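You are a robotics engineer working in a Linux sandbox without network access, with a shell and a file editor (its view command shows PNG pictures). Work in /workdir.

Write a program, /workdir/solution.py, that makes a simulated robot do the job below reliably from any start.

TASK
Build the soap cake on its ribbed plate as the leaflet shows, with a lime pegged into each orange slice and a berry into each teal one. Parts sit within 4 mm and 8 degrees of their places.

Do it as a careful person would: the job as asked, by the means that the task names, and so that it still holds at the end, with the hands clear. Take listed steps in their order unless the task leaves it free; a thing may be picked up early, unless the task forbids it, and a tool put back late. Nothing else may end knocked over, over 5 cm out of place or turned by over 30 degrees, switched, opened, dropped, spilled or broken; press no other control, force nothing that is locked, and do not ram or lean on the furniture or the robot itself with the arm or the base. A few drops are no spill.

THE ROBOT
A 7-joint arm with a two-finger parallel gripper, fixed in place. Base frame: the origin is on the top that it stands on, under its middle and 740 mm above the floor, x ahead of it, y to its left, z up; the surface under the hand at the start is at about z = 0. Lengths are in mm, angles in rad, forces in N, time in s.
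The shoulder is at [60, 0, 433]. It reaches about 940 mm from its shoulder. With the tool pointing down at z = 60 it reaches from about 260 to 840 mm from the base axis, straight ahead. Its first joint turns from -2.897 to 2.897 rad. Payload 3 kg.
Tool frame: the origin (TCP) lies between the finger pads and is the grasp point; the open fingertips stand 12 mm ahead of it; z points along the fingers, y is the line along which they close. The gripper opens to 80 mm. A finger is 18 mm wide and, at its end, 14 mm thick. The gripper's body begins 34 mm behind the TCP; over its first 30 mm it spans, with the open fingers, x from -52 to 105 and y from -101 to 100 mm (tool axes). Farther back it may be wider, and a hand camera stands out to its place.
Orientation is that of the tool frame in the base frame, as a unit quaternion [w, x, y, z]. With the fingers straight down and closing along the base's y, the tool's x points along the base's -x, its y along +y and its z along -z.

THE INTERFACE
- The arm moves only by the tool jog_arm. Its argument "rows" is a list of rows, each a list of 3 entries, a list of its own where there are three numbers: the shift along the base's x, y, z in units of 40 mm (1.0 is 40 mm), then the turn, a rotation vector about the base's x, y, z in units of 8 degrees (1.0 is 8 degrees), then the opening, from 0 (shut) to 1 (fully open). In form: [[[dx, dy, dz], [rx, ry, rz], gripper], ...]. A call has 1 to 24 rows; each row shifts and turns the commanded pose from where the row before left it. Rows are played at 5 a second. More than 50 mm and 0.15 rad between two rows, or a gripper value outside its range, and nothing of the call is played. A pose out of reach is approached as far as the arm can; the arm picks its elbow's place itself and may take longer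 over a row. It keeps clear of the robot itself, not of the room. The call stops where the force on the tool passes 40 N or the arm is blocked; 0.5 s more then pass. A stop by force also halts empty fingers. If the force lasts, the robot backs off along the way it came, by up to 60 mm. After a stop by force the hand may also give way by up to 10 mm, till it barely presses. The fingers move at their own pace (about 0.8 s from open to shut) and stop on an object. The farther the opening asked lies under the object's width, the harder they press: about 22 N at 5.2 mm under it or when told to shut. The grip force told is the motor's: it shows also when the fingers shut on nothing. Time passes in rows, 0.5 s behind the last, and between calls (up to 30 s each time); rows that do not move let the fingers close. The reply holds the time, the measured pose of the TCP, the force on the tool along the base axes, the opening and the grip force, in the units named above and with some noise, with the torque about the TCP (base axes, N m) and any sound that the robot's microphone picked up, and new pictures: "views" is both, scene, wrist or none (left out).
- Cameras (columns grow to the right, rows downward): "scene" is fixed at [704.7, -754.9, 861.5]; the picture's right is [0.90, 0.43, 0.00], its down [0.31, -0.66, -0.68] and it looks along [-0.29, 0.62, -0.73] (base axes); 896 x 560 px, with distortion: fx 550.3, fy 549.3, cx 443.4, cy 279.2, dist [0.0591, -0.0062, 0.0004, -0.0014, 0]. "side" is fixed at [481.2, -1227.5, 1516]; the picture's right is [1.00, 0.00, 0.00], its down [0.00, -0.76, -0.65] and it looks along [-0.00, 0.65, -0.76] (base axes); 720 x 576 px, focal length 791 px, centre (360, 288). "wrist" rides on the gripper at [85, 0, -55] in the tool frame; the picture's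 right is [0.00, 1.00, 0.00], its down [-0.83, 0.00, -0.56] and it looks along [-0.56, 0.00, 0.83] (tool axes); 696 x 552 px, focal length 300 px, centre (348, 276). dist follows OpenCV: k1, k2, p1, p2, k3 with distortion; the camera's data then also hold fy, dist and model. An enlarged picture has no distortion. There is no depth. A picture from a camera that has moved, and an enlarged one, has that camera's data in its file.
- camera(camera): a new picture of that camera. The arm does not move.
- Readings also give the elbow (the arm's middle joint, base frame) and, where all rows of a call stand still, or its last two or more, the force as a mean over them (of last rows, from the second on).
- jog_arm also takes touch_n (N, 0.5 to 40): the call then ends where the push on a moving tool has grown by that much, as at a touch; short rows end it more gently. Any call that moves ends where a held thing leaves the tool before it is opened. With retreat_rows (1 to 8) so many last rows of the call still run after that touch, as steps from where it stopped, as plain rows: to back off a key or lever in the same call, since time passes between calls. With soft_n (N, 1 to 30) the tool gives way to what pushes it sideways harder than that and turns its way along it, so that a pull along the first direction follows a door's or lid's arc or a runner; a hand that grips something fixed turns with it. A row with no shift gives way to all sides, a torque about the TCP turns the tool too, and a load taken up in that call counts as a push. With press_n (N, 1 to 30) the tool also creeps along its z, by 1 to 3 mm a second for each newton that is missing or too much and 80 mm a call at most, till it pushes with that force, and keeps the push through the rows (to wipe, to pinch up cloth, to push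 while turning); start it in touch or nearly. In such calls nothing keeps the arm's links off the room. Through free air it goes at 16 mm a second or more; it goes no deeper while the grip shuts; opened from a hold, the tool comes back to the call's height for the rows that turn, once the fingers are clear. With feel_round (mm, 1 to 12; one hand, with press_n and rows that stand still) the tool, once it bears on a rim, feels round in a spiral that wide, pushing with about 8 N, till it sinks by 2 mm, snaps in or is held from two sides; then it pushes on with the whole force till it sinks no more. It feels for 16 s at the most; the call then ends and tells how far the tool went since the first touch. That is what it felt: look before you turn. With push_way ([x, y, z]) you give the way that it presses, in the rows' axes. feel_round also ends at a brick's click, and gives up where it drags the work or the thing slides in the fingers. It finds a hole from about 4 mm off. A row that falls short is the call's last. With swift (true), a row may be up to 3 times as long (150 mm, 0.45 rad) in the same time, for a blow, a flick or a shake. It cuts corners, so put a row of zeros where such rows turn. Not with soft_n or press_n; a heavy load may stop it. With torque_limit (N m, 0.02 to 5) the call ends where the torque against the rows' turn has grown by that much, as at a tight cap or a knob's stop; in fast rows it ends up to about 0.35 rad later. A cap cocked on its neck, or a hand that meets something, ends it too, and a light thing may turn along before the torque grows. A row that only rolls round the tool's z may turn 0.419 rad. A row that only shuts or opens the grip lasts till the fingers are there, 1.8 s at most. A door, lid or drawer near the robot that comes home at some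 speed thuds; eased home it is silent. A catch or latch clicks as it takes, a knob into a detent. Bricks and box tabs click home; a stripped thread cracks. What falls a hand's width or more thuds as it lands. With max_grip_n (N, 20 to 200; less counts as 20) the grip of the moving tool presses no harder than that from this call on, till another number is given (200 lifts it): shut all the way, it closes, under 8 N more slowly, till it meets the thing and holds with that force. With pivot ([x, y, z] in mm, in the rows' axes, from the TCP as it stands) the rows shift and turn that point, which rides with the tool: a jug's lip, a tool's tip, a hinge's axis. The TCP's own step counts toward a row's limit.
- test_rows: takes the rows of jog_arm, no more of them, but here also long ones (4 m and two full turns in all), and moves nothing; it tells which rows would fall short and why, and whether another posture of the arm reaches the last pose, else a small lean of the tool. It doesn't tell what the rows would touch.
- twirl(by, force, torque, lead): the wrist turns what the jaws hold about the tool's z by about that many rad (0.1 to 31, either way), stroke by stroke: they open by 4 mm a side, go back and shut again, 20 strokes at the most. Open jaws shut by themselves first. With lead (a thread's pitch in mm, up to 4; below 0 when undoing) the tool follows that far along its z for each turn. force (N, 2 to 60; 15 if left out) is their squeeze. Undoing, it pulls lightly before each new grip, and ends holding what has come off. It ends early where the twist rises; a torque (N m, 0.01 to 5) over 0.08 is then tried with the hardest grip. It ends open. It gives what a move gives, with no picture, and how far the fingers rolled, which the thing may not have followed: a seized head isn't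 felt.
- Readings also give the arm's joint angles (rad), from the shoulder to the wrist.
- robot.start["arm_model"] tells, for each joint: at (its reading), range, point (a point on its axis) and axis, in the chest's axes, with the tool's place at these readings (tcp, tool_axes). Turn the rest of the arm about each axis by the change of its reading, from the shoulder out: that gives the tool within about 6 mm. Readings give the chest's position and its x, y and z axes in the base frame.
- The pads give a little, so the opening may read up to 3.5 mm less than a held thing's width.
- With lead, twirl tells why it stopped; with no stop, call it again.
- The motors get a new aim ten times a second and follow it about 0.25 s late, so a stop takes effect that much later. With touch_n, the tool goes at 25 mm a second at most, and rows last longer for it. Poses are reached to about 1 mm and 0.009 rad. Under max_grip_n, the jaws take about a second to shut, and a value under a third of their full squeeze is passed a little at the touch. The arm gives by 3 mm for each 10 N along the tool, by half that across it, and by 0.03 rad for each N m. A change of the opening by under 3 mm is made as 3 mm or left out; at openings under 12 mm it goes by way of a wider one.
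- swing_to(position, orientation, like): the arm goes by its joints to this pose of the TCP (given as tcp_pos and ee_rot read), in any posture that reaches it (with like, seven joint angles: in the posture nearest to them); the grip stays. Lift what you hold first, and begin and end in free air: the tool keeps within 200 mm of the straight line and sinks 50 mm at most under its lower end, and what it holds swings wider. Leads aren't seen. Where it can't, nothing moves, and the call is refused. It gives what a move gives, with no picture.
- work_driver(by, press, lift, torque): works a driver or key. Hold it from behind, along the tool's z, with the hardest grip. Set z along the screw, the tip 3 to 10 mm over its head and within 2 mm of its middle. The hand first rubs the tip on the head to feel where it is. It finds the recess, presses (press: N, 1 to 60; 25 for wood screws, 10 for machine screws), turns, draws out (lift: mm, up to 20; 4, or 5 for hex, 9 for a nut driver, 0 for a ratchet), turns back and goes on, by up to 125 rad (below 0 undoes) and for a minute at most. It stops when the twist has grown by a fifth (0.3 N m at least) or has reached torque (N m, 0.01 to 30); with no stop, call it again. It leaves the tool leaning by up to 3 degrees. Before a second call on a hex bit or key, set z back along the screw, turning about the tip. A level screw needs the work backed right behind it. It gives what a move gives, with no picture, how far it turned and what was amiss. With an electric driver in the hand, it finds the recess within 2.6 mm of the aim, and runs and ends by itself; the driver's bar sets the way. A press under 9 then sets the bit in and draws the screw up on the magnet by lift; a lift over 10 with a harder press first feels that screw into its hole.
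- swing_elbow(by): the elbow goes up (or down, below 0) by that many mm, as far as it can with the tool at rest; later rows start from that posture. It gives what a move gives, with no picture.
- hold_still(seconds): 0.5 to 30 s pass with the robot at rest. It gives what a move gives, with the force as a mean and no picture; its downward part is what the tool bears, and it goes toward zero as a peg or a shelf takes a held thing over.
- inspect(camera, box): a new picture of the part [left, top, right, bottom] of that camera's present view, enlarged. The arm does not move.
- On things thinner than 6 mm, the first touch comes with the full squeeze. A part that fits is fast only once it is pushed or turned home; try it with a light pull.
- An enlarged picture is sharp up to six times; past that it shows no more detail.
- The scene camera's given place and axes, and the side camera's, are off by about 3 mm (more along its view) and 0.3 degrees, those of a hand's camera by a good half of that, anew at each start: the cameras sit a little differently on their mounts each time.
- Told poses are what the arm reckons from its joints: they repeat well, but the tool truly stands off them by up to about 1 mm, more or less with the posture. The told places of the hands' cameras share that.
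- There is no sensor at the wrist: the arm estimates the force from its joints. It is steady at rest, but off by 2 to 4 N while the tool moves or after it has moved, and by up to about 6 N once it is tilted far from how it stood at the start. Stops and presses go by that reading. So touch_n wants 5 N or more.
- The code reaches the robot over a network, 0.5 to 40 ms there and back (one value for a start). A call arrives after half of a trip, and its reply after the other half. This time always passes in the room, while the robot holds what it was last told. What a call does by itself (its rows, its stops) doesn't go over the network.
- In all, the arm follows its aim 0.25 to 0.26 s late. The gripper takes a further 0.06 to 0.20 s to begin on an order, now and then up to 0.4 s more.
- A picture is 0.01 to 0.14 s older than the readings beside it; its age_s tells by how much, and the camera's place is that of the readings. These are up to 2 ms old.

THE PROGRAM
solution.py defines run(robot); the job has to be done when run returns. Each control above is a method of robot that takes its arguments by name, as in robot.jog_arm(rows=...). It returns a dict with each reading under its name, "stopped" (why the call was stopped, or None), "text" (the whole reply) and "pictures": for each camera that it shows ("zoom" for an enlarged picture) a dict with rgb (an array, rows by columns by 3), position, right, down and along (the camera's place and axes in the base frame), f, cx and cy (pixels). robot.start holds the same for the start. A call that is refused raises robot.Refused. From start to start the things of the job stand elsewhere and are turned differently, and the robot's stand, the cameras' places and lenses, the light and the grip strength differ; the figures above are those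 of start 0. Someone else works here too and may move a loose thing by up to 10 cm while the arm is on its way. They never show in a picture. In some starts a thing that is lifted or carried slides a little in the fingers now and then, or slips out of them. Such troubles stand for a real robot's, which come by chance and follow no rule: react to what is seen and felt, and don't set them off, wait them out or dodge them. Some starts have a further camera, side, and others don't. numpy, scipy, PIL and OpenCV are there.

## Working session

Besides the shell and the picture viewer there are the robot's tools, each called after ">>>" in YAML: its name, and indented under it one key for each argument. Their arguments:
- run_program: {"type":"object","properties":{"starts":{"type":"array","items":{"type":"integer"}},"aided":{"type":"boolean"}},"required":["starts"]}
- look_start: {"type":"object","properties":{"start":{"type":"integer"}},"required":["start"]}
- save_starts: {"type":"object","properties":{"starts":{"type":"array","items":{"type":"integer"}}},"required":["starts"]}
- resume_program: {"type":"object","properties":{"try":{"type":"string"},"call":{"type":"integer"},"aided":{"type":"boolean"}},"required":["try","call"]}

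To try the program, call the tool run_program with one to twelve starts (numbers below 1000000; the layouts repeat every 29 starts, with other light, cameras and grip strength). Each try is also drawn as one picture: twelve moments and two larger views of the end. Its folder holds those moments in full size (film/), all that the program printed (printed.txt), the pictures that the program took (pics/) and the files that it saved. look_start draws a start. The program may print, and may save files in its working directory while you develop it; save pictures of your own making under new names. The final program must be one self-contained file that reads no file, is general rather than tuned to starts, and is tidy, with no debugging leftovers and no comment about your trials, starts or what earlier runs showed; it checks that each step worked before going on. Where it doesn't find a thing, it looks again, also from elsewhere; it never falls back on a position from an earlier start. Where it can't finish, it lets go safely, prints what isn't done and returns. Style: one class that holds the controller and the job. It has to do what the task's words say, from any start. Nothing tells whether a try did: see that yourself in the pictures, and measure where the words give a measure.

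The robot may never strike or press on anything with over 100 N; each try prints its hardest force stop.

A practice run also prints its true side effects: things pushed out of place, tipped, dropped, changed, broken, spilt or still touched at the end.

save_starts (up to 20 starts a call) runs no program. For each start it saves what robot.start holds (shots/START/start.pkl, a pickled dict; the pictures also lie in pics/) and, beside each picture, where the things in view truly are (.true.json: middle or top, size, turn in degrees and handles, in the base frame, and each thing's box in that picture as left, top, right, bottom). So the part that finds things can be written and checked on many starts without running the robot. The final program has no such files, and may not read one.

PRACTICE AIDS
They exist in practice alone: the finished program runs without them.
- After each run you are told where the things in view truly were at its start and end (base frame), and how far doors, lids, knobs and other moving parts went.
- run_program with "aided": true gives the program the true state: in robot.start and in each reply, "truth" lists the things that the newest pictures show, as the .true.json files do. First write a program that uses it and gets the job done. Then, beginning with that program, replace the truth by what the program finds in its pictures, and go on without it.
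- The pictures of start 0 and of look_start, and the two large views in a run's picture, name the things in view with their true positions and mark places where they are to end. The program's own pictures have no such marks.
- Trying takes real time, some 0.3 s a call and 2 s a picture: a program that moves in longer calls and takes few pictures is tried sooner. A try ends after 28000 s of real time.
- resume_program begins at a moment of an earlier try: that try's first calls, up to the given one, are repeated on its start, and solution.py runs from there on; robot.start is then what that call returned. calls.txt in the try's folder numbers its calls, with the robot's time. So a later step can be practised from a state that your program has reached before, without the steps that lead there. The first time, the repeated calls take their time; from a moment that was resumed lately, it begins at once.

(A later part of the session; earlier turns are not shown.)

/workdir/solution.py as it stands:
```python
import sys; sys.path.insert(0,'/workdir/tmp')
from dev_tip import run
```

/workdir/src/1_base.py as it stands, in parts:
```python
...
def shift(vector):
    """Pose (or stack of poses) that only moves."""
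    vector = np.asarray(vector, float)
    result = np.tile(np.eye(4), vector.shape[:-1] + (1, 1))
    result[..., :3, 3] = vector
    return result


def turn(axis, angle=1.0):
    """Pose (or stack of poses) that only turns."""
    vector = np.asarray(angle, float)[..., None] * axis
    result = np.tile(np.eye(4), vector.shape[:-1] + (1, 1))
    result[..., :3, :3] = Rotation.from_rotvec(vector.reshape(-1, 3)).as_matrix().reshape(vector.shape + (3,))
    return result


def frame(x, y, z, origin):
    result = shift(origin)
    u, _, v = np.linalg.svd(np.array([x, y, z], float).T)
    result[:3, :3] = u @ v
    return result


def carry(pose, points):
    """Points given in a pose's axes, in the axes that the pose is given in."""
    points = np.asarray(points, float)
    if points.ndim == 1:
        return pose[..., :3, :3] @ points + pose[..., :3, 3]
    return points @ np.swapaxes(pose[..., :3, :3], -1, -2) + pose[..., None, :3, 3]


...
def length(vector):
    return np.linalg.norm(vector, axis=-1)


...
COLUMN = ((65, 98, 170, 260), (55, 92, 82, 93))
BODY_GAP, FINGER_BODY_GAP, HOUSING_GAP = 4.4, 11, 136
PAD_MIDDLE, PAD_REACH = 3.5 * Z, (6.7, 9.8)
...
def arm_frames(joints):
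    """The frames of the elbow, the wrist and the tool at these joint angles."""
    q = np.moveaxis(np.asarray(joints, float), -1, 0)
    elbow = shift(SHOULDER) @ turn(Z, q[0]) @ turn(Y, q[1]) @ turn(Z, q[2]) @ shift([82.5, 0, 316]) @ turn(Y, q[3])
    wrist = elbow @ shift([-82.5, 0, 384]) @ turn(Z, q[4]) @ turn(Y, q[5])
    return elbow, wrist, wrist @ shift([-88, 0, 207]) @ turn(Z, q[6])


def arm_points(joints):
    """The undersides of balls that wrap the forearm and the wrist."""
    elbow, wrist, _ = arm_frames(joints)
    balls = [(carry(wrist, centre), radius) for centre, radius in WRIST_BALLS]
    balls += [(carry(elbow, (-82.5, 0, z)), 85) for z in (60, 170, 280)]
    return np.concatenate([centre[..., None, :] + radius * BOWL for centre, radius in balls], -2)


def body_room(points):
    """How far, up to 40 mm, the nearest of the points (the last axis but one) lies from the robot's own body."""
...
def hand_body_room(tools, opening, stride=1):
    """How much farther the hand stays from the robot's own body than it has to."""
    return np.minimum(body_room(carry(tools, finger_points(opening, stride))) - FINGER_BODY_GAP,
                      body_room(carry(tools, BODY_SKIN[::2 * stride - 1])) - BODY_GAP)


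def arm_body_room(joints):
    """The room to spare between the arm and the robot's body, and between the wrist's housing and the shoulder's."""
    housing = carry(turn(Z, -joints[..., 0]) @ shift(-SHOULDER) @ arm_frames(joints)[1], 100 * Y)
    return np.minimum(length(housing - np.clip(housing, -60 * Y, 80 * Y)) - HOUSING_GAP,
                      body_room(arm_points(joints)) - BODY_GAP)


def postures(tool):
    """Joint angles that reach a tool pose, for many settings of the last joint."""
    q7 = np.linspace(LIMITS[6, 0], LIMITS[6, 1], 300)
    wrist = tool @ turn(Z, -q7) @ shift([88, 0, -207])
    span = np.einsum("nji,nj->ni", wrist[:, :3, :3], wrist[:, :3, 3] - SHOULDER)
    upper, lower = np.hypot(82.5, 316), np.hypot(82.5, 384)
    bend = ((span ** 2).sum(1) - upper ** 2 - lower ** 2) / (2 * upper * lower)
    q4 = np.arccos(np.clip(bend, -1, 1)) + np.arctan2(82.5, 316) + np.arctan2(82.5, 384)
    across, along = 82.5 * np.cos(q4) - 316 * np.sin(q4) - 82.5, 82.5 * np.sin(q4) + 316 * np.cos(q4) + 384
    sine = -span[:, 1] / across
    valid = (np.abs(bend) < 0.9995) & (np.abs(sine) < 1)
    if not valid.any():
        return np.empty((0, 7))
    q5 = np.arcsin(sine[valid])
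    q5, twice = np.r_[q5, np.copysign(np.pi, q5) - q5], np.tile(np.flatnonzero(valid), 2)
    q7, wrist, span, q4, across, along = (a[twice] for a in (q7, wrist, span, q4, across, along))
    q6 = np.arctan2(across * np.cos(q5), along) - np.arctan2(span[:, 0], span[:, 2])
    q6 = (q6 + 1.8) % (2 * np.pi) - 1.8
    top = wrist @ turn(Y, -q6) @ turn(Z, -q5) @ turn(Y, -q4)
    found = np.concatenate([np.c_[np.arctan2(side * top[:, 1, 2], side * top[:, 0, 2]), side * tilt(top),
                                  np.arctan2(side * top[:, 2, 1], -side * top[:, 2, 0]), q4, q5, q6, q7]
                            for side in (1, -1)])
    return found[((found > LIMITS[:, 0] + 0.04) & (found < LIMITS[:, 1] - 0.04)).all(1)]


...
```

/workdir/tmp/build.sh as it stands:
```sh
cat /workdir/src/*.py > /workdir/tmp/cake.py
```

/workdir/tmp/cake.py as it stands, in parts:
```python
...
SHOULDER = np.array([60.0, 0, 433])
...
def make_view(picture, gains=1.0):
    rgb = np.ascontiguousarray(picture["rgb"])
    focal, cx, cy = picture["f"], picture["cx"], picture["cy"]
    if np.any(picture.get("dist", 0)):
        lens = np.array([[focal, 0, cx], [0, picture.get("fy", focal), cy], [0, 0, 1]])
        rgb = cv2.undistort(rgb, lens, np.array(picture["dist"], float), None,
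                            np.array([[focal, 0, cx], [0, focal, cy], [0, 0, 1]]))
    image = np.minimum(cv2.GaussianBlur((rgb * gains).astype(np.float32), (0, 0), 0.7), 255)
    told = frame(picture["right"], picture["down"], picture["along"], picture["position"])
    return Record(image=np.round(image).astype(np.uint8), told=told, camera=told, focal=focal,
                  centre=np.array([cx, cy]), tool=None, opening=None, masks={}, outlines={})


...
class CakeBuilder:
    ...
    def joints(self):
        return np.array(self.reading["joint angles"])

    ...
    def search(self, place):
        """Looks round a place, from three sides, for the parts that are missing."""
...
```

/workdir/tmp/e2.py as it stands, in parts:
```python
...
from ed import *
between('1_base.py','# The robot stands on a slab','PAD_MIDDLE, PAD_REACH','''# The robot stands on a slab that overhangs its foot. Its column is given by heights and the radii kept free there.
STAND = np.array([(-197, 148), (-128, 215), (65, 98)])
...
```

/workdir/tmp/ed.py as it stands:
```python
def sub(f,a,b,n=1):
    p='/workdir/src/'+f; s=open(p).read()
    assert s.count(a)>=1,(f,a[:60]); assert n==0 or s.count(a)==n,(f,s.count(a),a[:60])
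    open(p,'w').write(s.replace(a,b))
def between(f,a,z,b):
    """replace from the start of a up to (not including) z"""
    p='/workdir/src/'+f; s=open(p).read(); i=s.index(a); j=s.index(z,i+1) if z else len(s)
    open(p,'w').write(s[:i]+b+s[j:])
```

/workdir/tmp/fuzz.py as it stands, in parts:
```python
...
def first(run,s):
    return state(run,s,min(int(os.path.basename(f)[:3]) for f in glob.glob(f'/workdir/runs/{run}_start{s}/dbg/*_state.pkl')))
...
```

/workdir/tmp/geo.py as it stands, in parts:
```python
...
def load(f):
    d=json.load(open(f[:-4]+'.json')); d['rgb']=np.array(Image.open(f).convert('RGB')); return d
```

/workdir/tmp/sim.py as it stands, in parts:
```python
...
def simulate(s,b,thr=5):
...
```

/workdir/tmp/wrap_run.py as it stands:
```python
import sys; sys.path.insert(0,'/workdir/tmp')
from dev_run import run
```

```bash
cd /workdir; for s in 215 216 217 218 220; do echo == $s; sed -n '/PREP/,$p' runs/046_start$s/log.txt | grep -E "PREP|PICK|###|closed|rec |descend|stopped|check_load" | tr -s ' ' | cut -c1-170 | awk '!/check_load/ || /[ \[]-?[0-9][0-9]\./ || /r \[.*[3-9]\.[0-9]* /' ; done; grep -c REFUSED runs/046_start220/log.txt; sed -n '/PREP/,$p' runs/046_start220/log.txt | head -8 | cut -c1-200; tail -4 runs/046_start220/swings.txt
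```

```text
== 215
 105 PREP
 129 descend to 0.0 short 0.0 err [-0.1 0.3] 0.3deg F [ 0.7 -1.4 4.8] 
 131 closed 54.0 22.1
 150 descend [635. 377. 38.] lean 45 cam -45 sl -0 to -0.7 short 0.4 err [-0.7 0.2] 0.2deg F [ 1.5 -1.6 7. ] 
 165 rec core [658.9 378.8 37.1] t90 h-94 sup 1.06 n3 #22
 165 PICK core [658.9 378.8 37.1] t90 h-94 cost 2.6 w54/80 [634. 379. 40.] lean 37 cam -37 sl -0 -> [465. 87. 25.] t0 l52 0s #23 call 161
 182 descend to 0.0 short 0.5 err [0.2 0.7] 0.4deg F [ 0.1 -0.1 4.5] 
 184 closed 54.2 22.7
 201 descend [468. 88. 80.] lean 52 cam 52 sl -1 to -0.7 short 0.3 err [ 0.6 -0.4] 0.4deg F [-1. 1.4 -2.8] 
 223 ### The cake is complete.
== 216
 138 PREP
 160 descend to 0.0 short 0.2 err [0.2 0.5] 0.3deg F [-0.7 0.2 1. ] 
 162 closed 58.9 23.0
 183 descend [ 325. -321. 23.] lean 56 cam 56 sl 0 to 1.4 short 0.9 err [0. 0.3] 0.3deg F [1.3 0. 0.8] 
 204 rec orange [ 326. -308.6 36. ] t90 h180 sup 0.94 n3 #22
 204 PICK orange [ 326. -308.6 36. ] t90 h180 cost 4.5 w40/66 [ 328. -309. 35.] lean 37 cam -37 sl -0 -> [ 311. -294. 35.] t90 l65 4s #23 call 178
 220 descend to 0.0 short 0.4 err [-0.2 0.3] 0.3deg F [-0.4 -1.3 0.8] 
 222 closed 40.2 23.4
 240 descend [ 325. -308. 37.] lean 64 cam 64 sl -0 to -0.7 short 1.0 err [ 0.1 -0.3] 0.4deg F [1.6 2. 5.1] 
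 257 rec orange [ 324.3 -307.7 29.3] t90 h46 sup 0.98 n3 #27
 257 PICK orange [ 324.3 -307.7 29.3] t90 h46 cost 2.0 w40/66 [ 328. -303. 34.] lean 37 cam 37 sl -0 -> [646. 131. 35.] t90 l30 4s #28 call 214
 274 descend to 0.0 short 0.2 err [ 0. -0.2] 0.1deg F [-1.5 0.7 1.7] 
 276 closed 40.2 24.0
 287 fit check_load orange #31 d [-2.2 0.1 3.4] r [-0.3 -6.5 -0.1] sup 0.70
 287 ### Setback: the orange part slid in the fingers.
 300 descend [656. 117. 46.] lean 24 cam -24 sl -1 to -0.7 short -0.5 err [-0.1 -0.2] 0.3deg F [0. 1. 0.1] 
 321 rec orange [654.1 116.6 36.2] t90 h16 sup 0.84 n3 #33
 321 PICK orange [654.1 116.6 36.2] t90 h16 cost 3.6 w59/80 [654. 110. 60.] lean 41 cam -41 sl 0 -> [504. 126. 25.] t0 l49 0s #34 call 260
 332 descend to 0.0 short -0.0 err [0.6 0.5] 0.1deg F [1. 0.7 1.6] 
 334 closed 59.3 23.7
 350 descend [521. 143. 51.] lean 49 cam 49 sl -0 to -0.7 short 0.8 err [-0.1 -0.1] 0.3deg F [-1.9 -0.6 5.2] 
 372 ### The cake is complete.
== 217
 136 PREP
 162 descend to 0.0 short -0.3 err [-1. -0.1] 0.1deg F [-0.4 -0.4 0.4] 
 165 closed 0.0 21.9
 196 rec orange [511.9 222.1 29.3] t0 h141 sup 0.84 n3 #20
 log('PREP'); b.pick(part,plan); b.deliver(); part=b.parts[-1]
== 218
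 177 PREP
 189 descend to 0.0 short 0.3 err [0.1 0.5] 0.4deg F [-1.2 -2.8 -2.1] 
 191 closed 59.0 26.2
 208 descend [ 326. -322. 22.] lean 56 cam 56 sl 0 to 2.6 short 3.2 err [-0. 0.2] 0.4deg F [-2.9 -3.4 -5.4] 
 230 rec orange [ 325.8 -308.7 36.1] t90 h-1 sup 0.97 n3 #26
 230 PICK orange [ 325.8 -308.7 36.1] t90 h-1 cost 4.4 w40/66 [ 328. -309. 35.] lean 27 cam -27 sl 0 -> [ 312. -295. 35.] t90 l68 4s #27 call 209
 247 descend to 0.0 short -0.3 err [ 0.5 -0.3] 0.4deg F [-2. -2.9 -2.4] 
 249 closed 40.0 22.1
 252 fit check_load orange #29 d [ 0.8 -0.1 18.8] r [ 0.1 -6.1 -0.2] sup 0.40
 266 stopped jog_arm stopped in row 1: the held thing left the tool; the commanded pose is now the measured one [-3.6, -2.4, -5.8]
 266 descend [ 326. -327. 42.] lean 75 cam 75 sl -0 to -0.7 short 8.2 err [-0. -0.6] 0.2deg F [-3.6 -2.4 -5.8] STOP
 305 rec orange [ 331.6 -281.9 29.3] t90 h122 sup 0.90 n3 #31
 305 ### Setback: the orange part slipped out of the fingers.
 305 PICK orange [ 331.6 -281.9 29.3] t90 h122 cost 3.0 w40/50 [ 329. -278. 37.] lean 4 cam -4 sl 0 -> [ 306. -309. 35.] t90 l64 4s #32 call 260
 322 descend to 0.0 short -0.3 err [-0.2 0.6] 0.1deg F [-0.6 -1.9 -0.5] 
 323 closed 40.0 22.3
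 338 descend [ 326. -313. 43.] lean 63 cam 63 sl -0 to -0.7 short -0.4 err [-0.1 0.2] 0.5deg F [-1.6 -4.5 -1.4] 
 360 rec orange [ 326.3 -308. 36.1] t90 h-163 sup 0.84 n3 #36
 360 PICK orange [ 326.3 -308. 36.1] t90 h-163 cost 3.5 w59/80 [ 333. -308. 60.] lean 37 cam -37 sl -0 -> [505. 126. 25.] t0 l52 0s #37 call 298
 372 descend to 0.0 short -0.8 err [-0.3 0. ] 0.5deg F [-2.1 -1.5 -2.8] 
 373 closed 59.0 26.4
 386 fit check_load orange #40 d [-1.7 -0.1 0.7] r [ 0.1 -4.2 -0.1] sup 1.01
 386 ### Setback: the orange part slid in the fingers.
 395 descend [521. 142. 51.] lean 58 cam 58 sl -0 to -0.7 short -0.2 err [ 0. -0.] 0.2deg F [-0.5 -3. 2.1] 
 418 ### The cake is complete.
== 220
 121 PREP
 log('PREP'); b.pick(part,plan); b.deliver(); part=b.parts[-1]
19
   121 PREP
   136   REFUSED swing_to it found no way there; nothing moved [2.12, 0.35, -0.51, 2.68, 0.22, 0.22, 0.44] [2.82, 0.57, -1.1, 2.89, 0.54, -0.15, 0.87]
   136   REFUSED swing_to it found no way there; nothing moved [2.12, 0.35, -0.51, 2.68, 0.22, 0.22, 0.44] [2.47, 0.46, -0.81, 2.78, 0.38, 0.04, 0.66]
   137   REFUSED swing_to it found no way there; nothing moved [2.27, 0.4, -0.65, 2.73, 0.27, 0.13, 0.57] [2.47, 0.46, -0.81, 2.78, 0.38, 0.04, 0.66]
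   137   REFUSED swing_to it found no way there; nothing moved [2.27, 0.4, -0.65, 2.73, 0.27, 0.13, 0.57] [2.37, 0.43, -0.73, 2.76, 0.32, 0.08, 0.61]
   138   REFUSED swing_to it found no way there; nothing moved [2.37, 0.43, -0.73, 2.76, 0.28, 0.08, 0.64] [2.47, 0.46, -0.81, 2.78, 0.38, 0.04, 0.66]
   139   REFUSED swing_to it found no way there; nothing moved [2.38, 0.42, -0.83, 2.8, -0.05, 0.02, 0.97] [2.46, 0.77, -0.79, 2.81, 0.2, -0.36, 1.25]
   139   REFUSED swing_to it found no way there; nothing moved [2.38, 0.42, -0.83, 2.8, -0.05, 0.02, 0.97] [2.42, 0.59, -0.81, 2.81, 0.07, -0.17, 1.11]
[1.452, 0.41, 0.073, 2.082, -0.042, 0.574, -3.157] [1.44, 0.292, -0.035, 2.254, -0.117, 0.587, -1.637] [1.457, 0.293, -0.052, 2.253, -0.106, 0.59, -1.646]
[1.457, 0.293, -0.052, 2.251, -0.106, 0.59, -1.648] [1.476, 0.143, 0.033, 2.458, -0.016, 0.616, -0.049] [1.48, 0.143, 0.03, 2.457, -0.016, 0.616, -0.049]
[1.48, 0.143, 0.03, 2.457, -0.016, 0.616, -0.051] [2.15, 0.356, -0.537, 2.673, 0.263, 0.231, 0.41] [2.115, 0.349, -0.511, 2.676, 0.218, 0.225, 0.44]
[2.115, 0.349, -0.511, 2.676, 0.218, 0.225, 0.44] [2.291, 0.404, -0.659, 2.729, 0.299, 0.13, 0.548] [2.272, 0.398, -0.651, 2.73, 0.269, 0.133, 0.567]
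```

```bash
cd /workdir/tmp; cat > q53.py <<'EOF'
from st import *
import re,json
rows=[]
for f in sorted(glob.glob('/workdir/runs/04[456]_*/log.txt')):
    last=None;n=0
    for l in open(f):
        m=re.search(r'^ *(\d+) +REFUSED swing_to.*?(\[.*?\]) (\[.*?\])',l)
        if not m: continue
        a,b=np.array(json.loads(m[2])),np.array(json.loads(m[3]))
        if np.abs(a-b).max()<.16 and (last is None or int(m[1])-last>15):
            last=int(m[1]); E,W,T=arm_frames(b)
            print(f.split('/')[3],m[1],a,b,'tool',T[:3,3].round(),'wr',W[:3,3].round(),'el',E[:3,3].round(),'room',arm_body_room(b).round(),hand_body_room(T,80).round())
# highest q1 reached
J=[]
for f in glob.glob('/workdir/runs/0[34]*_*/swings.txt'):
    for l in open(f): J.append(json.loads('['+l.replace('] [','],[')+']')[2])
J=np.array(J); print(len(J),J.min(0),J.max(0)); print(np.sort(J[:,0])[-20:]); print(np.sort(J[:,0])[:20])
EOF
python q53.py | tr -s ' '
```

```text
044_start207 582 [ 2.23 1.21 -2.35 2.92 0.24 1.48 -0.97] [ 2.33 1.23 -2.46 2.94 0.23 1.52 -1.07] tool [238. -75. 395.] wr [241. 29. 594.] el [-93. 236. 599.] room 36.0 29.0
044_start207 612 [ 1.25 0.91 -1.48 2.82 -1.33 0.21 0.51] [ 1.36 0.94 -1.58 2.83 -1.2 0.33 0.36] tool [ 367. -253. 284.] wr [328. -79. 421.] el [194. 232. 620.] room 9.0 29.0
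044_start208 97 [ 2.25 1.42 -2.08 2.69 0.77 1.73 1.82] [ 2.32 1.45 -2.17 2.73 0.79 1.74 1.85] tool [314. 88. 399.] wr [265. 158. 607.] el [-100. 272. 517.] room 36.0 29.0
044_start208 113 [ 2.27 1.68 -1.62 2.84 1.39 1.74 1.76] [ 2.29 1.58 -1.59 2.85 1.38 1.63 1.79] tool [330. 85. 231.] wr [283. 158. 438.] el [-86. 292. 432.] room 36.0 29.0
044_start211 1101 [ 2.38 0.88 -1.52 2.85 0.05 0.34 -1.55] [ 2.53 0.89 -1.67 2.87 0.16 0.43 -1.71] tool [417. 138. 299.] wr [245. 192. 433.] el [-90. 205. 638.] room 36.0 29.0
044_start214 124 [ 2.37 0.96 -1.54 2.92 1.22 0.88 0.64] [ 2.42 1.09 -1.54 2.91 1.34 0.96 0.79] tool [345. 101. 216.] wr [249. 168. 408.] el [-97. 248. 577.] room 36.0 29.0
044_start215 1088 [ 1.47 1.28 -2.04 2.86 0.35 1.58 -1.46] [ 1.52 1.38 -2.11 2.88 0.39 1.61 -1.5 ] tool [ 174. -160. 383.] wr [281. -70. 558.] el [146. 298. 535.] room 36.0 27.0
044_start215 1119 [ 1.53 1.38 -2.13 2.89 0.42 1.55 -1.48] [ 1.56 1.48 -2.19 2.89 0.42 1.64 -1.54] tool [ 181. -154. 400.] wr [270. -51. 579.] el [131. 310. 509.] room 36.0 22.0
044_start216 855 [ 2.25 1.14 -1.93 2.88 -0.54 0.78 -0.43] [ 2.34 1.16 -2.03 2.89 -0.41 0.91 -0.58] tool [378. -86. 454.] wr [280. 105. 524.] el [-78. 249. 593.] room 36.0 29.0
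045_start217 85 [-0.07 -0.61 0.89 2.96 0.77 0.76 0.18] [-0.13 -0.61 0.98 2.96 0.85 0.76 0.21] tool [297. 186. 259.] wr [217. 175. 469.] el [-73. 87. 718.] room 36.0 29.0
045_start219 68 [ 0.72 -0.5 -1.1 2.88 -0.92 0.61 -3.44] [ 0.79 -0.6 -1.22 2.96 -0.97 0.61 -3.44] tool [369. -36. 239.] wr [281. -88. 440.] el [ 6. -165. 710.] room 1.0 29.0
045_start220 331 [-0.16 -0.5 1.18 2.96 1.04 0.58 -0.36] [-0.29 -0.59 1.31 2.96 1.08 0.64 -0.39] tool [289. 194. 222.] wr [197. 194. 428.] el [-69. 122. 707.] room 29.0 29.0
045_start220 518 [-0.38 -0.44 1.5 2.92 1.29 0.51 1.4 ] [-0.4 -0.54 1.55 2.92 1.28 0.59 1.52] tool [266. 222. 193.] wr [180. 218. 401.] el [-56. 139. 705.] room 32.0 29.0
045_start220 536 [-0.23 -0.5 1.17 2.97 1.03 0.64 -1.04] [-0.29 -0.58 1.26 2.96 1.1 0.69 -0.95] tool [286. 193. 223.] wr [205. 188. 433.] el [-63. 119. 711.] room 28.0 29.0
045_start220 588 [-0.16 -0.5 1.17 2.96 1.02 0.58 -0.34] [-0.29 -0.59 1.31 2.96 1.08 0.64 -0.39] tool [289. 194. 222.] wr [197. 194. 428.] el [-69. 122. 707.] room 29.0 29.0
045_start220 1013 [ 2.45 0.6 -1.43 2.95 0.61 0.82 -0.73] [ 2.5 0.7 -1.42 2.94 0.76 0.88 -0.85] tool [245. 104. 173.] wr [203. 190. 376.] el [-62. 193. 667.] room 36.0 29.0
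045_start223 756 [ 2. 1.23 -1.8 2.94 1.01 1.58 -0.7 ] [ 2.04 1.31 -1.89 2.94 0.95 1.68 -0.7 ] tool [263. -4. 278.] wr [291. 48. 495.] el [ -5. 302. 539.] room 36.0 29.0
045_start227 43 [ 2.37 0.55 -1.22 2.94 1.22 0.79 -0.57] [ 2.52 0.69 -1.31 2.94 1.35 0.9 -0.53] tool [209. 165. 140.] wr [179. 200. 360.] el [-70. 191. 663.] room 16.0 29.0
045_start227 300 [-0.25 -0.5 1.13 2.96 1.06 0.7 -1.6 ] [-0.3 -0.56 1.21 2.96 1.11 0.74 -1.5 ] tool [283. 189. 223.] wr [215. 180. 437.] el [-54. 116. 716.] room 28.0 29.0
045_start227 480 [ 2.4 0.64 -1.38 2.13 0.67 1.13 1.72] [ 2.53 0.74 -1.52 2.11 0.77 1.16 1.81] tool [278. 496. 350.] wr [202. 455. 557.] el [-70. 192. 664.] room 36.0 29.0
045_start227 549 [ 0.15 -0.7 0.76 2.96 0.83 0.84 -0.25] [-0. -0.8 0.89 2.96 0.78 0.9 -0.22] tool [287. 198. 301.] wr [196. 181. 506.] el [-131. 64. 690.] room 36.0 29.0
045_start227 700 [-0.01 -0.38 1.23 2.95 0.98 0.52 -0.51] [-0.15 -0.49 1.38 2.96 1.02 0.61 -0.53] tool [229. 229. 201.] wr [155. 217. 413.] el [-61. 100. 719.] room 31.0 29.0
046_start220 137 [ 2.27 0.4 -0.65 2.73 0.27 0.13 0.57] [ 2.37 0.43 -0.73 2.76 0.32 0.08 0.61] tool [127. 372. 135.] wr [ 57. 284. 330.] el [-36. 170. 695.] room 36.0 29.0
11235 [-2.83 -0.92 -2.63 0.53 -2.37 -0.58 -3.59] [2.56 1.64 2.61 2.98 2.37 2.13 2.08]
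[2.5 2.51 2.51 2.51 2.52 2.52 2.52 2.52 2.52 2.52 2.52 2.52 2.53 2.53 2.53 2.53 2.55 2.55 2.56 2.56]
[-2.83 -2.66 -2.63 -2.6 -2.59 -2.53 -2.52 -2.52 -2.52 -2.52 -2.52 -2.52 -2.51 -2.5 -2.5 -2.5 -2.5 -2.5 -2.5 -2.49]
```

```bash
cd /workdir/tmp; cat >> q53.py <<'EOF'
E=arm_frames(J)[0]; P=np.concatenate([E[:,:3,3]])
im=np.full((700,700,3),255,np.uint8)
def px(p): return int(350-p[1]),int(350-p[0])
for p in P: cv2.circle(im,px(p),1,(160,160,160),-1)
for f in sorted(glob.glob('/workdir/runs/0[34]*_*/log.txt')):
    for l in open(f):
        m=re.search(r'^ *(\d+) +REFUSED swing_to.*?(\[.*?\]) (\[.*?\])',l)
        if m:
            a,b=np.array(json.loads(m[2])),np.array(json.loads(m[3]))
            if np.abs(a-b).max()<.16: cv2.circle(im,px(arm_frames(b)[0][:3,3]),2,(0,0,255),-1)
cv2.rectangle(im,px((-197,-128)),px((148,215)),(255,0,0)); cv2.circle(im,px((60,0)),5,(255,0,0))
s=cv2.imread('/workdir/start0/pics/000_side.png'); s=cv2.resize(s,(875,700))
cv2.imwrite('m0.png',np.concatenate([im,s],1))
EOF
python q53.py >/dev/null
```

```text
(no output)
```

View /workdir/tmp/m0.png

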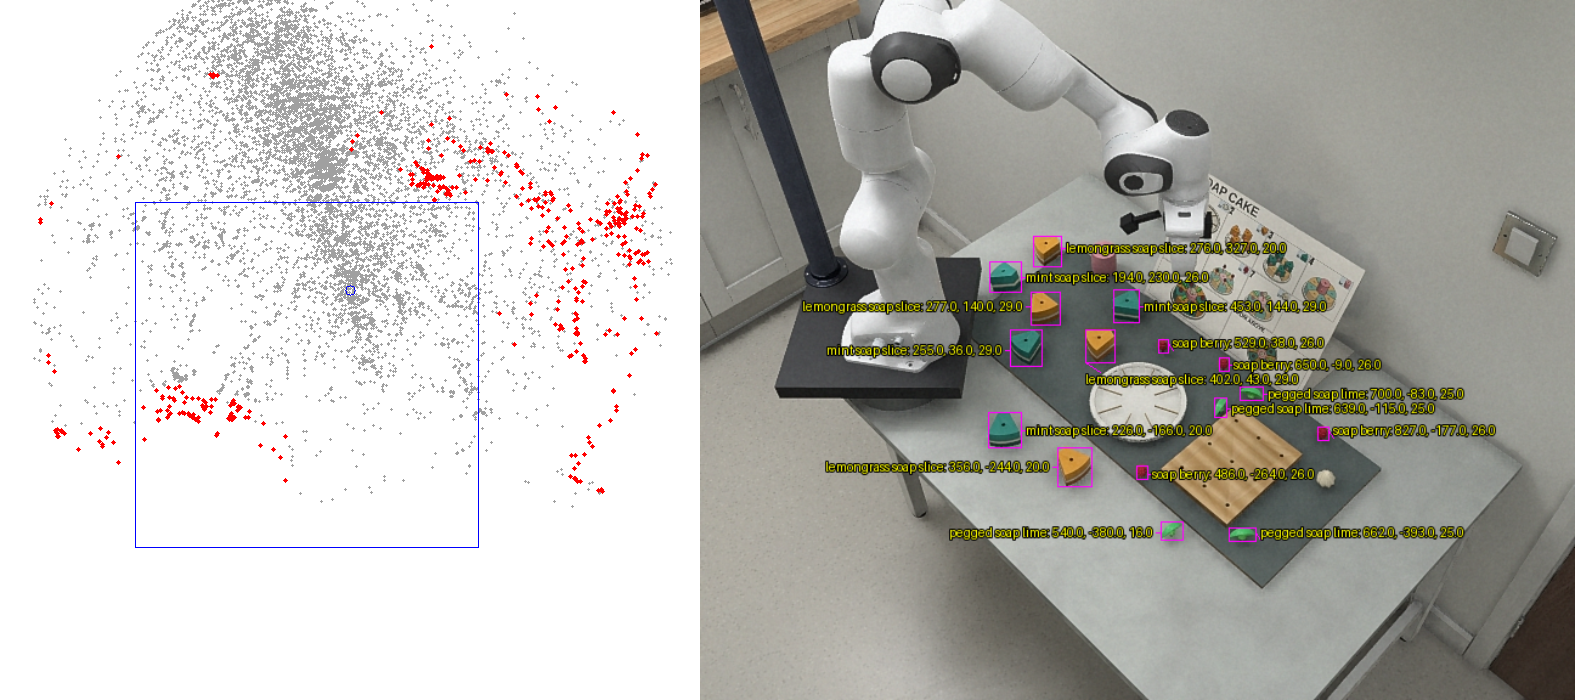

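```bash
cd /workdir/tmp; cat > q54.py <<'EOF'
from st import *
import re,json,collections
J=[];R=[];N=[]
for f in glob.glob('/workdir/runs/0*_*/swings.txt'):
    for l in open(f): J.append(json.loads('['+l.replace('] [','],[')+']')[2])
for f in sorted(glob.glob('/workdir/runs/0*_*/log.txt')):
    for l in open(f):
        m=re.search(r'^ *(\d+) +REFUSED swing_to.*?(\[.*?\]) (\[.*?\])',l)
        if m:
            try: a,b=np.array(json.loads(m[2])),np.array(json.loads(m[3]))
            except: continue
            if np.abs(a-b).max()<.2: R.append(b); N.append(f.split('/')[3])
J,R,N=np.array(J),np.array(R),np.array(N)
E=arm_frames(R)[0][:,:3,3]; left=(E[:,0]<20)&(E[:,1]>30)
room=np.minimum(arm_body_room(R),hand_body_room(arm_frames(R)[2],80))
print(len(J),left.sum(),'others unexplained',collections.Counter(N[~left&(room>5)]))
def pts(q):
    q=q.T; up=shift(SHOULDER)@turn(Z,q[0])@turn(Y,q[1])@turn(Z,q[2]); el=up@shift([82.5,0,316])@turn(Y,q[3])
    return {'top':carry(up,(0,0,250)),'top2':carry(up,(0,0,290)),'e+':carry(el,(0,55,0)),'e-':carry(el,(0,-55,0)),'fore':carry(el,(-82.5,0,70))}
# mast from the side picture
p=json.load(open('/workdir/start0/pics/000_side.json')); C=frame(p['right'],p['down'],p['along'],p['position'])
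ray=C[:3,:3]@np.array([((826-700)*720/875-p['cx'])/p['f'],(272*576/700-p['cy'])/p['f'],1]); foot=C[:3,3]+ray*(105-C[2,3])/ray[2]; print('foot',foot)
pj,pr=pts(J),pts(R[left])
for k in pj:
    dj,dr=length(pj[k][:,:2]-foot[:2]),length(pr[k][:,:2]-foot[:2]); print(k,np.sort(dj)[[0,2,5,10,20,50]].round(),np.percentile(dr,(0,25,50,75,90,100)).round())
dj=np.min([length(pj[k][:,:2]-foot[:2]) for k in ('top','e+','e-','fore')],0); dr=np.min([length(pr[k][:,:2]-foot[:2]) for k in ('top','e+','e-','fore')],0)
print(np.sort(dj)[[0,2,5,10,20,50,100,200]].round(),np.percentile(dr,(0,25,50,75,90,95,100)).round())
for n,q,r in list(zip(N[~left&(room>5)],R[~left&(room>5)],room[~left&(room>5)]))[::12][-14:]:
    e,w,t=arm_frames(q); print(n,q,t[:3,3].round(),w[:3,3].round(),round(r))
EOF
python q54.py | tr -s ' '
```

```text
15239 220 others unexplained Counter({np.str_('034_start201'): 19, np.str_('044_start215'): 5, np.str_('029_start172'): 1, np.str_('034_start198'): 1, np.str_('044_start207'): 1})
foot [-169.05 180.36 105. ]
top [ 74. 84. 86. 91. 104. 136.] [ 60. 136. 148. 171. 178. 198.]
top2 [ 60. 64. 66. 70. 83. 121.] [ 38. 113. 126. 153. 163. 186.]
e+ [87. 88. 89. 91. 92. 95.] [ 51. 71. 75. 83. 140. 238.]
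e- [ 92. 113. 123. 134. 145. 176.] [ 56. 141. 159. 166. 176. 192.]
fore [115. 123. 136. 162. 183. 197.] [126. 177. 188. 196. 232. 292.]
[ 74. 84. 86. 88. 91. 94. 97. 111.] [ 51. 68. 73. 79. 84. 88. 136.]
029_start172 [ 0.83 0.73 -0.95 2.83 -2.06 -0.45 -0.93] [193. -25. 114.] [298. -76. 307.] 8
034_start201 [ 0.82 0.71 -0.94 2.83 -2.09 -0.43 -0.9 ] [193. -25. 115.] [299. -74. 307.] 8
044_start215 [ 1.57 1.47 -2.19 2.89 0.42 1.64 -1.54] [ 182. -152. 398.] [270. -50. 578.] 22
```

```bash
cd /workdir; python - <<'EOF'
import sys; sys.path.insert(0,'tmp')
from ed import *
sub('1_base.py','''BODY_GAP, FINGER_BODY_GAP, HOUSING_GAP = 4.4, 11, 136''','''MAST = np.array([-169, 180])
BODY_GAP, FINGER_BODY_GAP, HOUSING_GAP, MAST_GAP = 4.4, 11, 136, 92''')
between('1_base.py','def arm_body_room','def postures','''def arm_body_room(joints):
    """The room to spare from the arm to the body, the elbow to the mast and the wrist's housing to the shoulder's."""
    elbow, wrist, _ = arm_frames(joints)
    shoulder = shift(SHOULDER) @ turn(Z, joints[..., 0])
    housing = carry(np.linalg.inv(shoulder) @ wrist, 100 * Y)
    upper_arm = carry(shoulder @ turn(Y, joints[..., 1]), 250 * Z), carry(elbow, 55 * Y), carry(elbow, -55 * Y)
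    return np.min([body_room(arm_points(joints)) - BODY_GAP,
                   *(length(point[..., :2] - MAST) - MAST_GAP for point in upper_arm),
                   length(housing - np.clip(housing, -60 * Y, 80 * Y)) - HOUSING_GAP], 0)


''')
EOF
sh tmp/build.sh; python tmp/lint.py; cd tmp; cat > sim2.py <<'EOF'
from fuzz import first
from sim import *
for a in sys.argv[1:]:
    run,s=a.split(':'); print('L',int(s)%29,end=' '); simulate(int(s),first(run,int(s)),thr=8)
EOF
export OMP_NUM_THREADS=1 OPENBLAS_NUM_THREADS=1; (python fuzz.py 20 60 orange teal > f1.txt 2>&1 &  python sim2.py 045:219 045:221 045:220 045:227 044:215 044:207 044:209 044:211 044:205 044:210 034:201 045:228 045:223 045:224 044:213 044:216 > f2.txt 2>&1; wait); cat f1.txt f2.txt
```

```text
unused ['run', '__init__']
1868 lines
Still running in the background as job /tmp/bash_jobs.1000/52527339590c (pid 9174).
```

```bash
cd /workdir/tmp; cat f1.txt f2.txt | cut -c1-200
```

```text
FAIL 52 L20 teal rest3 [563. -41.  28.] r161 ['NOGRASP'] 1s
FAIL 59 L24 teal rest4 [432. 351.  35.] r229 ['NOGRASP'] 1s
L 16    lime [193 -40  25] t0 c4.9 w46/72 [lean 23 cam -23] -> cake t5 [lean 17 cam -18] up 1.8 7s
219 moves 19 left 0 39 s
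L 18    lime [ 455 -160   17] t95 c1.9 w46/60 [lean 3 cam -3] -> [555 270] t94 [lean 3 cam -3] up 0.0 8s
   lime [566 281  17] t94 c6.2 w46/72 [lean 11 cam -11] -> cake t5 [lean 78 cam 77] up 3.6 1s
   lime [ 157 -125   25] t0 c4.8 w46/72 [lean 35 cam 35] -> cake t5 [lean 30 cam 30] up 3.7 9s
221 moves 21 left 0 42 s
L 17    lime [346  77  15] t96 c3.9 w32/40 [lean 4 cam 1 sl -3] -> [220 494] t96 [lean 4 cam 1 sl -3] up 0.0 2s
   lime [204 490  17] t94 c6.1 w46/72 [lean 11 cam -11] -> cake t5 [lean 78 cam 77] up 3.6 1s
   berry [423 204  26] t0 c0.8 w20/46 [lean 0 cam 0] -> cake t0 [lean 0 cam 0] up 0.0 10s
   berry [ 355 -162   26] t0 c0.8 w20/46 [lean 8 cam 8] -> cake t0 [lean 8 cam 8] up 0.4 11s
   berry [236  64  25] t0 c9.4 w20/26 [lean 7 cam 7] -> cake t0 [lean 8 cam 8] up 0.2 3s
220 moves 20 left 0 60 s
L 24    missing teal
   lime [167  -6  25] t0 c71.7 w47/53 [lean 35 cam -35] -> [203 406] t0 [lean 35 cam -35] up 0.0 16s
   berry [457 -46  26] t0 c0.8 w20/46 [lean 0 cam 0] -> cake t0 [lean 0 cam 0] up 0.2 10s
   berry [444  -2  25] t0 c0.8 w20/46 [lean 7 cam 7] -> cake t0 [lean 8 cam 8] up 0.4 11s
227 moves 19 left 0 72 s
L 12    berry [403 -25  26] t0 c0.4 w20/34 [lean 7 cam 7] -> [ 315 -298] t0 [lean 7 cam 7] up 0.0 3s
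   lime [438 -49  17] t94 c1.7 w32/42 [lean 3 cam 2 sl -2] -> [580 317] t94 [lean 3 cam 2 sl -2] up 0.0 1s
   teal [805 361  26] t15 c12.8 w61/80 [lean 35 cam 33 sl 9] -> cake t0 [lean 45 cam 45] up 5.7 2s
   lime [585 302  17] t94 c6.1 w46/72 [lean 11 cam -11] -> cake t5 [lean 78 cam 77] up 3.6 1s
   lime [179 -38  25] t0 c6.1 w46/72 [lean 25 cam -25] -> cake t5 [lean 20 cam -20] up 6.6 4s
   berry [ 174 -157   20] t90 c4.8 w21/47 [lean 23 cam 23] -> [614 231] t65 [lean 14 cam 2 sl 14] up 1.1 16s
215 moves 23 left 0 59 s
L 4    lime [224 -70  16] t97 c4.2 w32/58 [lean 34 cam 34] -> [ 350 -284] t94 [lean 41 cam 41 sl -1] up 0.0 11s
   lime [ 361 -273   17] t94 c6.3 w46/72 [lean 9 cam -9] -> cake t5 [lean 80 cam 80] up 3.5 1s
207 moves 20 left 0 39 s
L 6    lime [206  -4  15] t126 c11.0 w32/40 [lean 22 cam -1 sl 22] -> [624 258] t94 [lean 29 cam -29 sl 1] up 0.0 9s
   lime [624 242  17] t94 c6.2 w46/72 [lean 11 cam -11] -> cake t5 [lean 78 cam 77] up 3.6 1s
209 moves 20 left 0 51 s
L 8    lime [187  12  16] t0 c9.6 w19/45 [lean 48 cam 48] -> cake t0 [lean 48 cam 48] up 4.0 2s
211 moves 18 left 0 26 s
L 2    orange [884 211  28] t0 c10.9 w61/80 [lean 34 cam 34] -> cake t0 [lean 34 cam 34] up 0.0 0s
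   lime [ 445 -152   17] t95 c2.9 w32/40 [lean 1 cam 0 sl 1] -> [631 220] t94 [lean 3 cam -0 sl 3] up 0.0 9s
   lime [631 236  17] t94 c6.3 w46/72 [lean 11 cam -11] -> cake t5 [lean 78 cam 77] up 3.6 1s
   berry [ 209 -104   26] t0 c1.3 w20/46 [lean 15 cam 15] -> [631 236] t0 [lean 15 cam 15] up 0.0 9s
   lime [161 -79  25] t0 c9.1 w46/56 [lean 40 cam 40] -> cake t10 [lean 30 cam 30] up 8.5 3s
205 moves 22 left 0 57 s
L 7    berry [ 371 -371   19] t90 c1.6 w20/28 [lean 0 cam 0] -> [ 411 -215] t90 [lean 0 cam 0] up 0.0 1s
   teal [221  85  28] t0 c9.1 w59/80 [lean 41 cam 41] -> cake t0 [lean 41 cam 41] up 8.0 4s
210 moves 19 left 0 35 s
L 27    teal [813 348  27] t15 c12.2 w61/80 [lean 33 cam 32 sl 7] -> cake t0 [lean 45 cam 45] up 5.7 2s
   lime [183 -30  14] t123 c10.5 w31/57 [lean 23 cam -18 sl 14] -> [617 231] t125 [lean 29 cam -20 sl 20] up 2.5 18s
   lime [626 240  23] t125 c8.0 w46/56 [lean 35 cam -35] -> cake t10 [lean 80 cam 80] up 3.5 1s
   berry [201  44  10] t90 c10.5 w21/47 [lean 30 cam 30] -> cake t5 [lean 57 cam -51 sl -19] up 8.1 2s
201 moves 20 left 0 46 s
L 25    berry [-145 -381   25] t0 c0.6 w20/46 [lean 0 cam -0] -> cake t0 [lean 0 cam 0] up 0.0 17s
   berry [-300 -187   26] t0 c0.5 w20/46 [lean 0 cam -0] -> cake t0 [lean 0 cam 0] up 0.0 23s
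   berry [ -42 -280   26] t0 c0.8 w20/46 [lean 7 cam 7] -> cake t0 [lean 8 cam 7] up 0.0 20s
228 moves 18 left 0 91 s
L 20    teal [682 481  26] t15 c8.7 w59/80 [lean 27 cam 27 sl 3] -> cake t0 [lean 41 cam 41] up 8.0 3s
   teal [705  80  29] t0 c0.6 w54/80 [lean 0 cam 0] -> [625 242] t0 [lean 0 cam 0] up 0.0 18s
223 moves 19 left 0 54 s
L 21    berry [404  -4  27] t180 c0.7 w20/30 [lean 0 cam -0] -> [650  66] t180 [lean 0 cam -0] up 0.0 1s
   lime [ 472 -132   17] t92 c7.7 w46/56 [lean 15 cam 15] -> cake t10 [lean 67 cam -67] up 6.4 2s
   lime [246  61   8] t85 c4.1 w32/46 [lean 18 cam 18 sl 1] -> [570 270] t94 [lean 37 cam 37 sl -3] up 2.4 12s
   lime [570 286  17] t94 c6.4 w46/72 [lean 11 cam -11] -> cake t5 [lean 78 cam 77] up 3.6 1s
   berry [650  66  26] t180 c7.6 w20/28 [lean 30 cam -30] -> [ 314 -320] t86 [lean 64 cam 64] up 1.9 3s
224 moves 23 left 0 56 s
L 10 213 moves 18 left 0 32 s
L 13    lime [438 -37  17] t99 c3.2 w46/52 [lean 2 cam 2] -> [625 153] t99 [lean 2 cam 2] up 0.0 2s
   lime [640 157  17] t94 c6.2 w46/72 [lean 11 cam -11] -> cake t5 [lean 78 cam 77] up 3.6 1s
216 moves 20 left 0 35 s
```

```bash
cd /workdir; kill -- -$(cat /tmp/bash_jobs.1000/52527339590c/pid); cat tmp/f1.txt | cut -c1-200; cp tmp/wrap_run.py solution.py; python tmp/lg.py 045 217 218 220 221 225 226 | grep -E "==|###|stopped" | cut -c1-150
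```

```text
FAIL 52 L20 teal rest3 [563. -41.  28.] r161 ['NOGRASP'] 1s
FAIL 59 L24 teal rest4 [432. 351.  35.] r229 ['NOGRASP'] 1s
== 045_start217
   248 ### Setback: the orange part does not show where it was.
   878 ### The cake is complete.
== 045_start218
   419 stopped jog_arm stopped in row 5: the held thing left the tool; the commanded pose is now the measured one [-1.8, -3.7, -0.4]
   447 ### Setback: the teal part slipped out of the fingers.
   862 ### Setback: the arm cannot go straight down here.
   869 ### Setback: the arm cannot go straight down here.
   976 ### The cake is complete.
== 045_start220
   241 ### Setback: the orange part slid in the fingers.
   936 ### Setback: the arm cannot go straight down here.
   1101 ### The cake is complete.
== 045_start221
   570 stopped swing_to the held thing left the tool; the commanded pose is now the measured one [4.3, 33.6, 0.3]
   601 ### Setback: the lime part slipped out of the fingers.
   682 stopped jog_arm stopped in row 1: the held thing left the tool; the commanded pose is now the measured one [0.5, 1.1, 2.0]
   683 stopped jog_arm stopped in row 1: the held thing left the tool; the commanded pose is now the measured one [0.5, 2.3, -2.7]
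   709 ### Setback: the lime part slipped out of the fingers.
   761 ### Setback: the fingers missed the lime part.
   1211 ### The cake is complete.
== 045_start225
   468 stopped jog_arm stopped in row 7: the held thing left the tool; the commanded pose is now the measured one [0.9, 0.1, -2.1]
   501 ### Setback: the teal part slipped out of the fingers.
   518 stopped jog_arm stopped in row 6: the held thing left the tool; the commanded pose is now the measured one [2.1, -0.1, -0.8]
   545 ### Setback: the teal part slipped out of the fingers.
   592 ### Setback: the fingers missed the teal part.
   1186 ### The cake is complete.
== 045_start226
   773 stopped jog_arm stopped in row 1: the held thing left the tool; the commanded pose is now the measured one [-1.7, -2.1, 0.6]
   790 ### Setback: the lime part slid in the fingers.
   801 stopped jog_arm stopped in row 3: the held thing left the tool; the commanded pose is now the measured one [-3.4, 0.0, -0.3]
   837 ### Setback: the lime part slipped out of the fingers.
   1258 ### The cake is complete.
```

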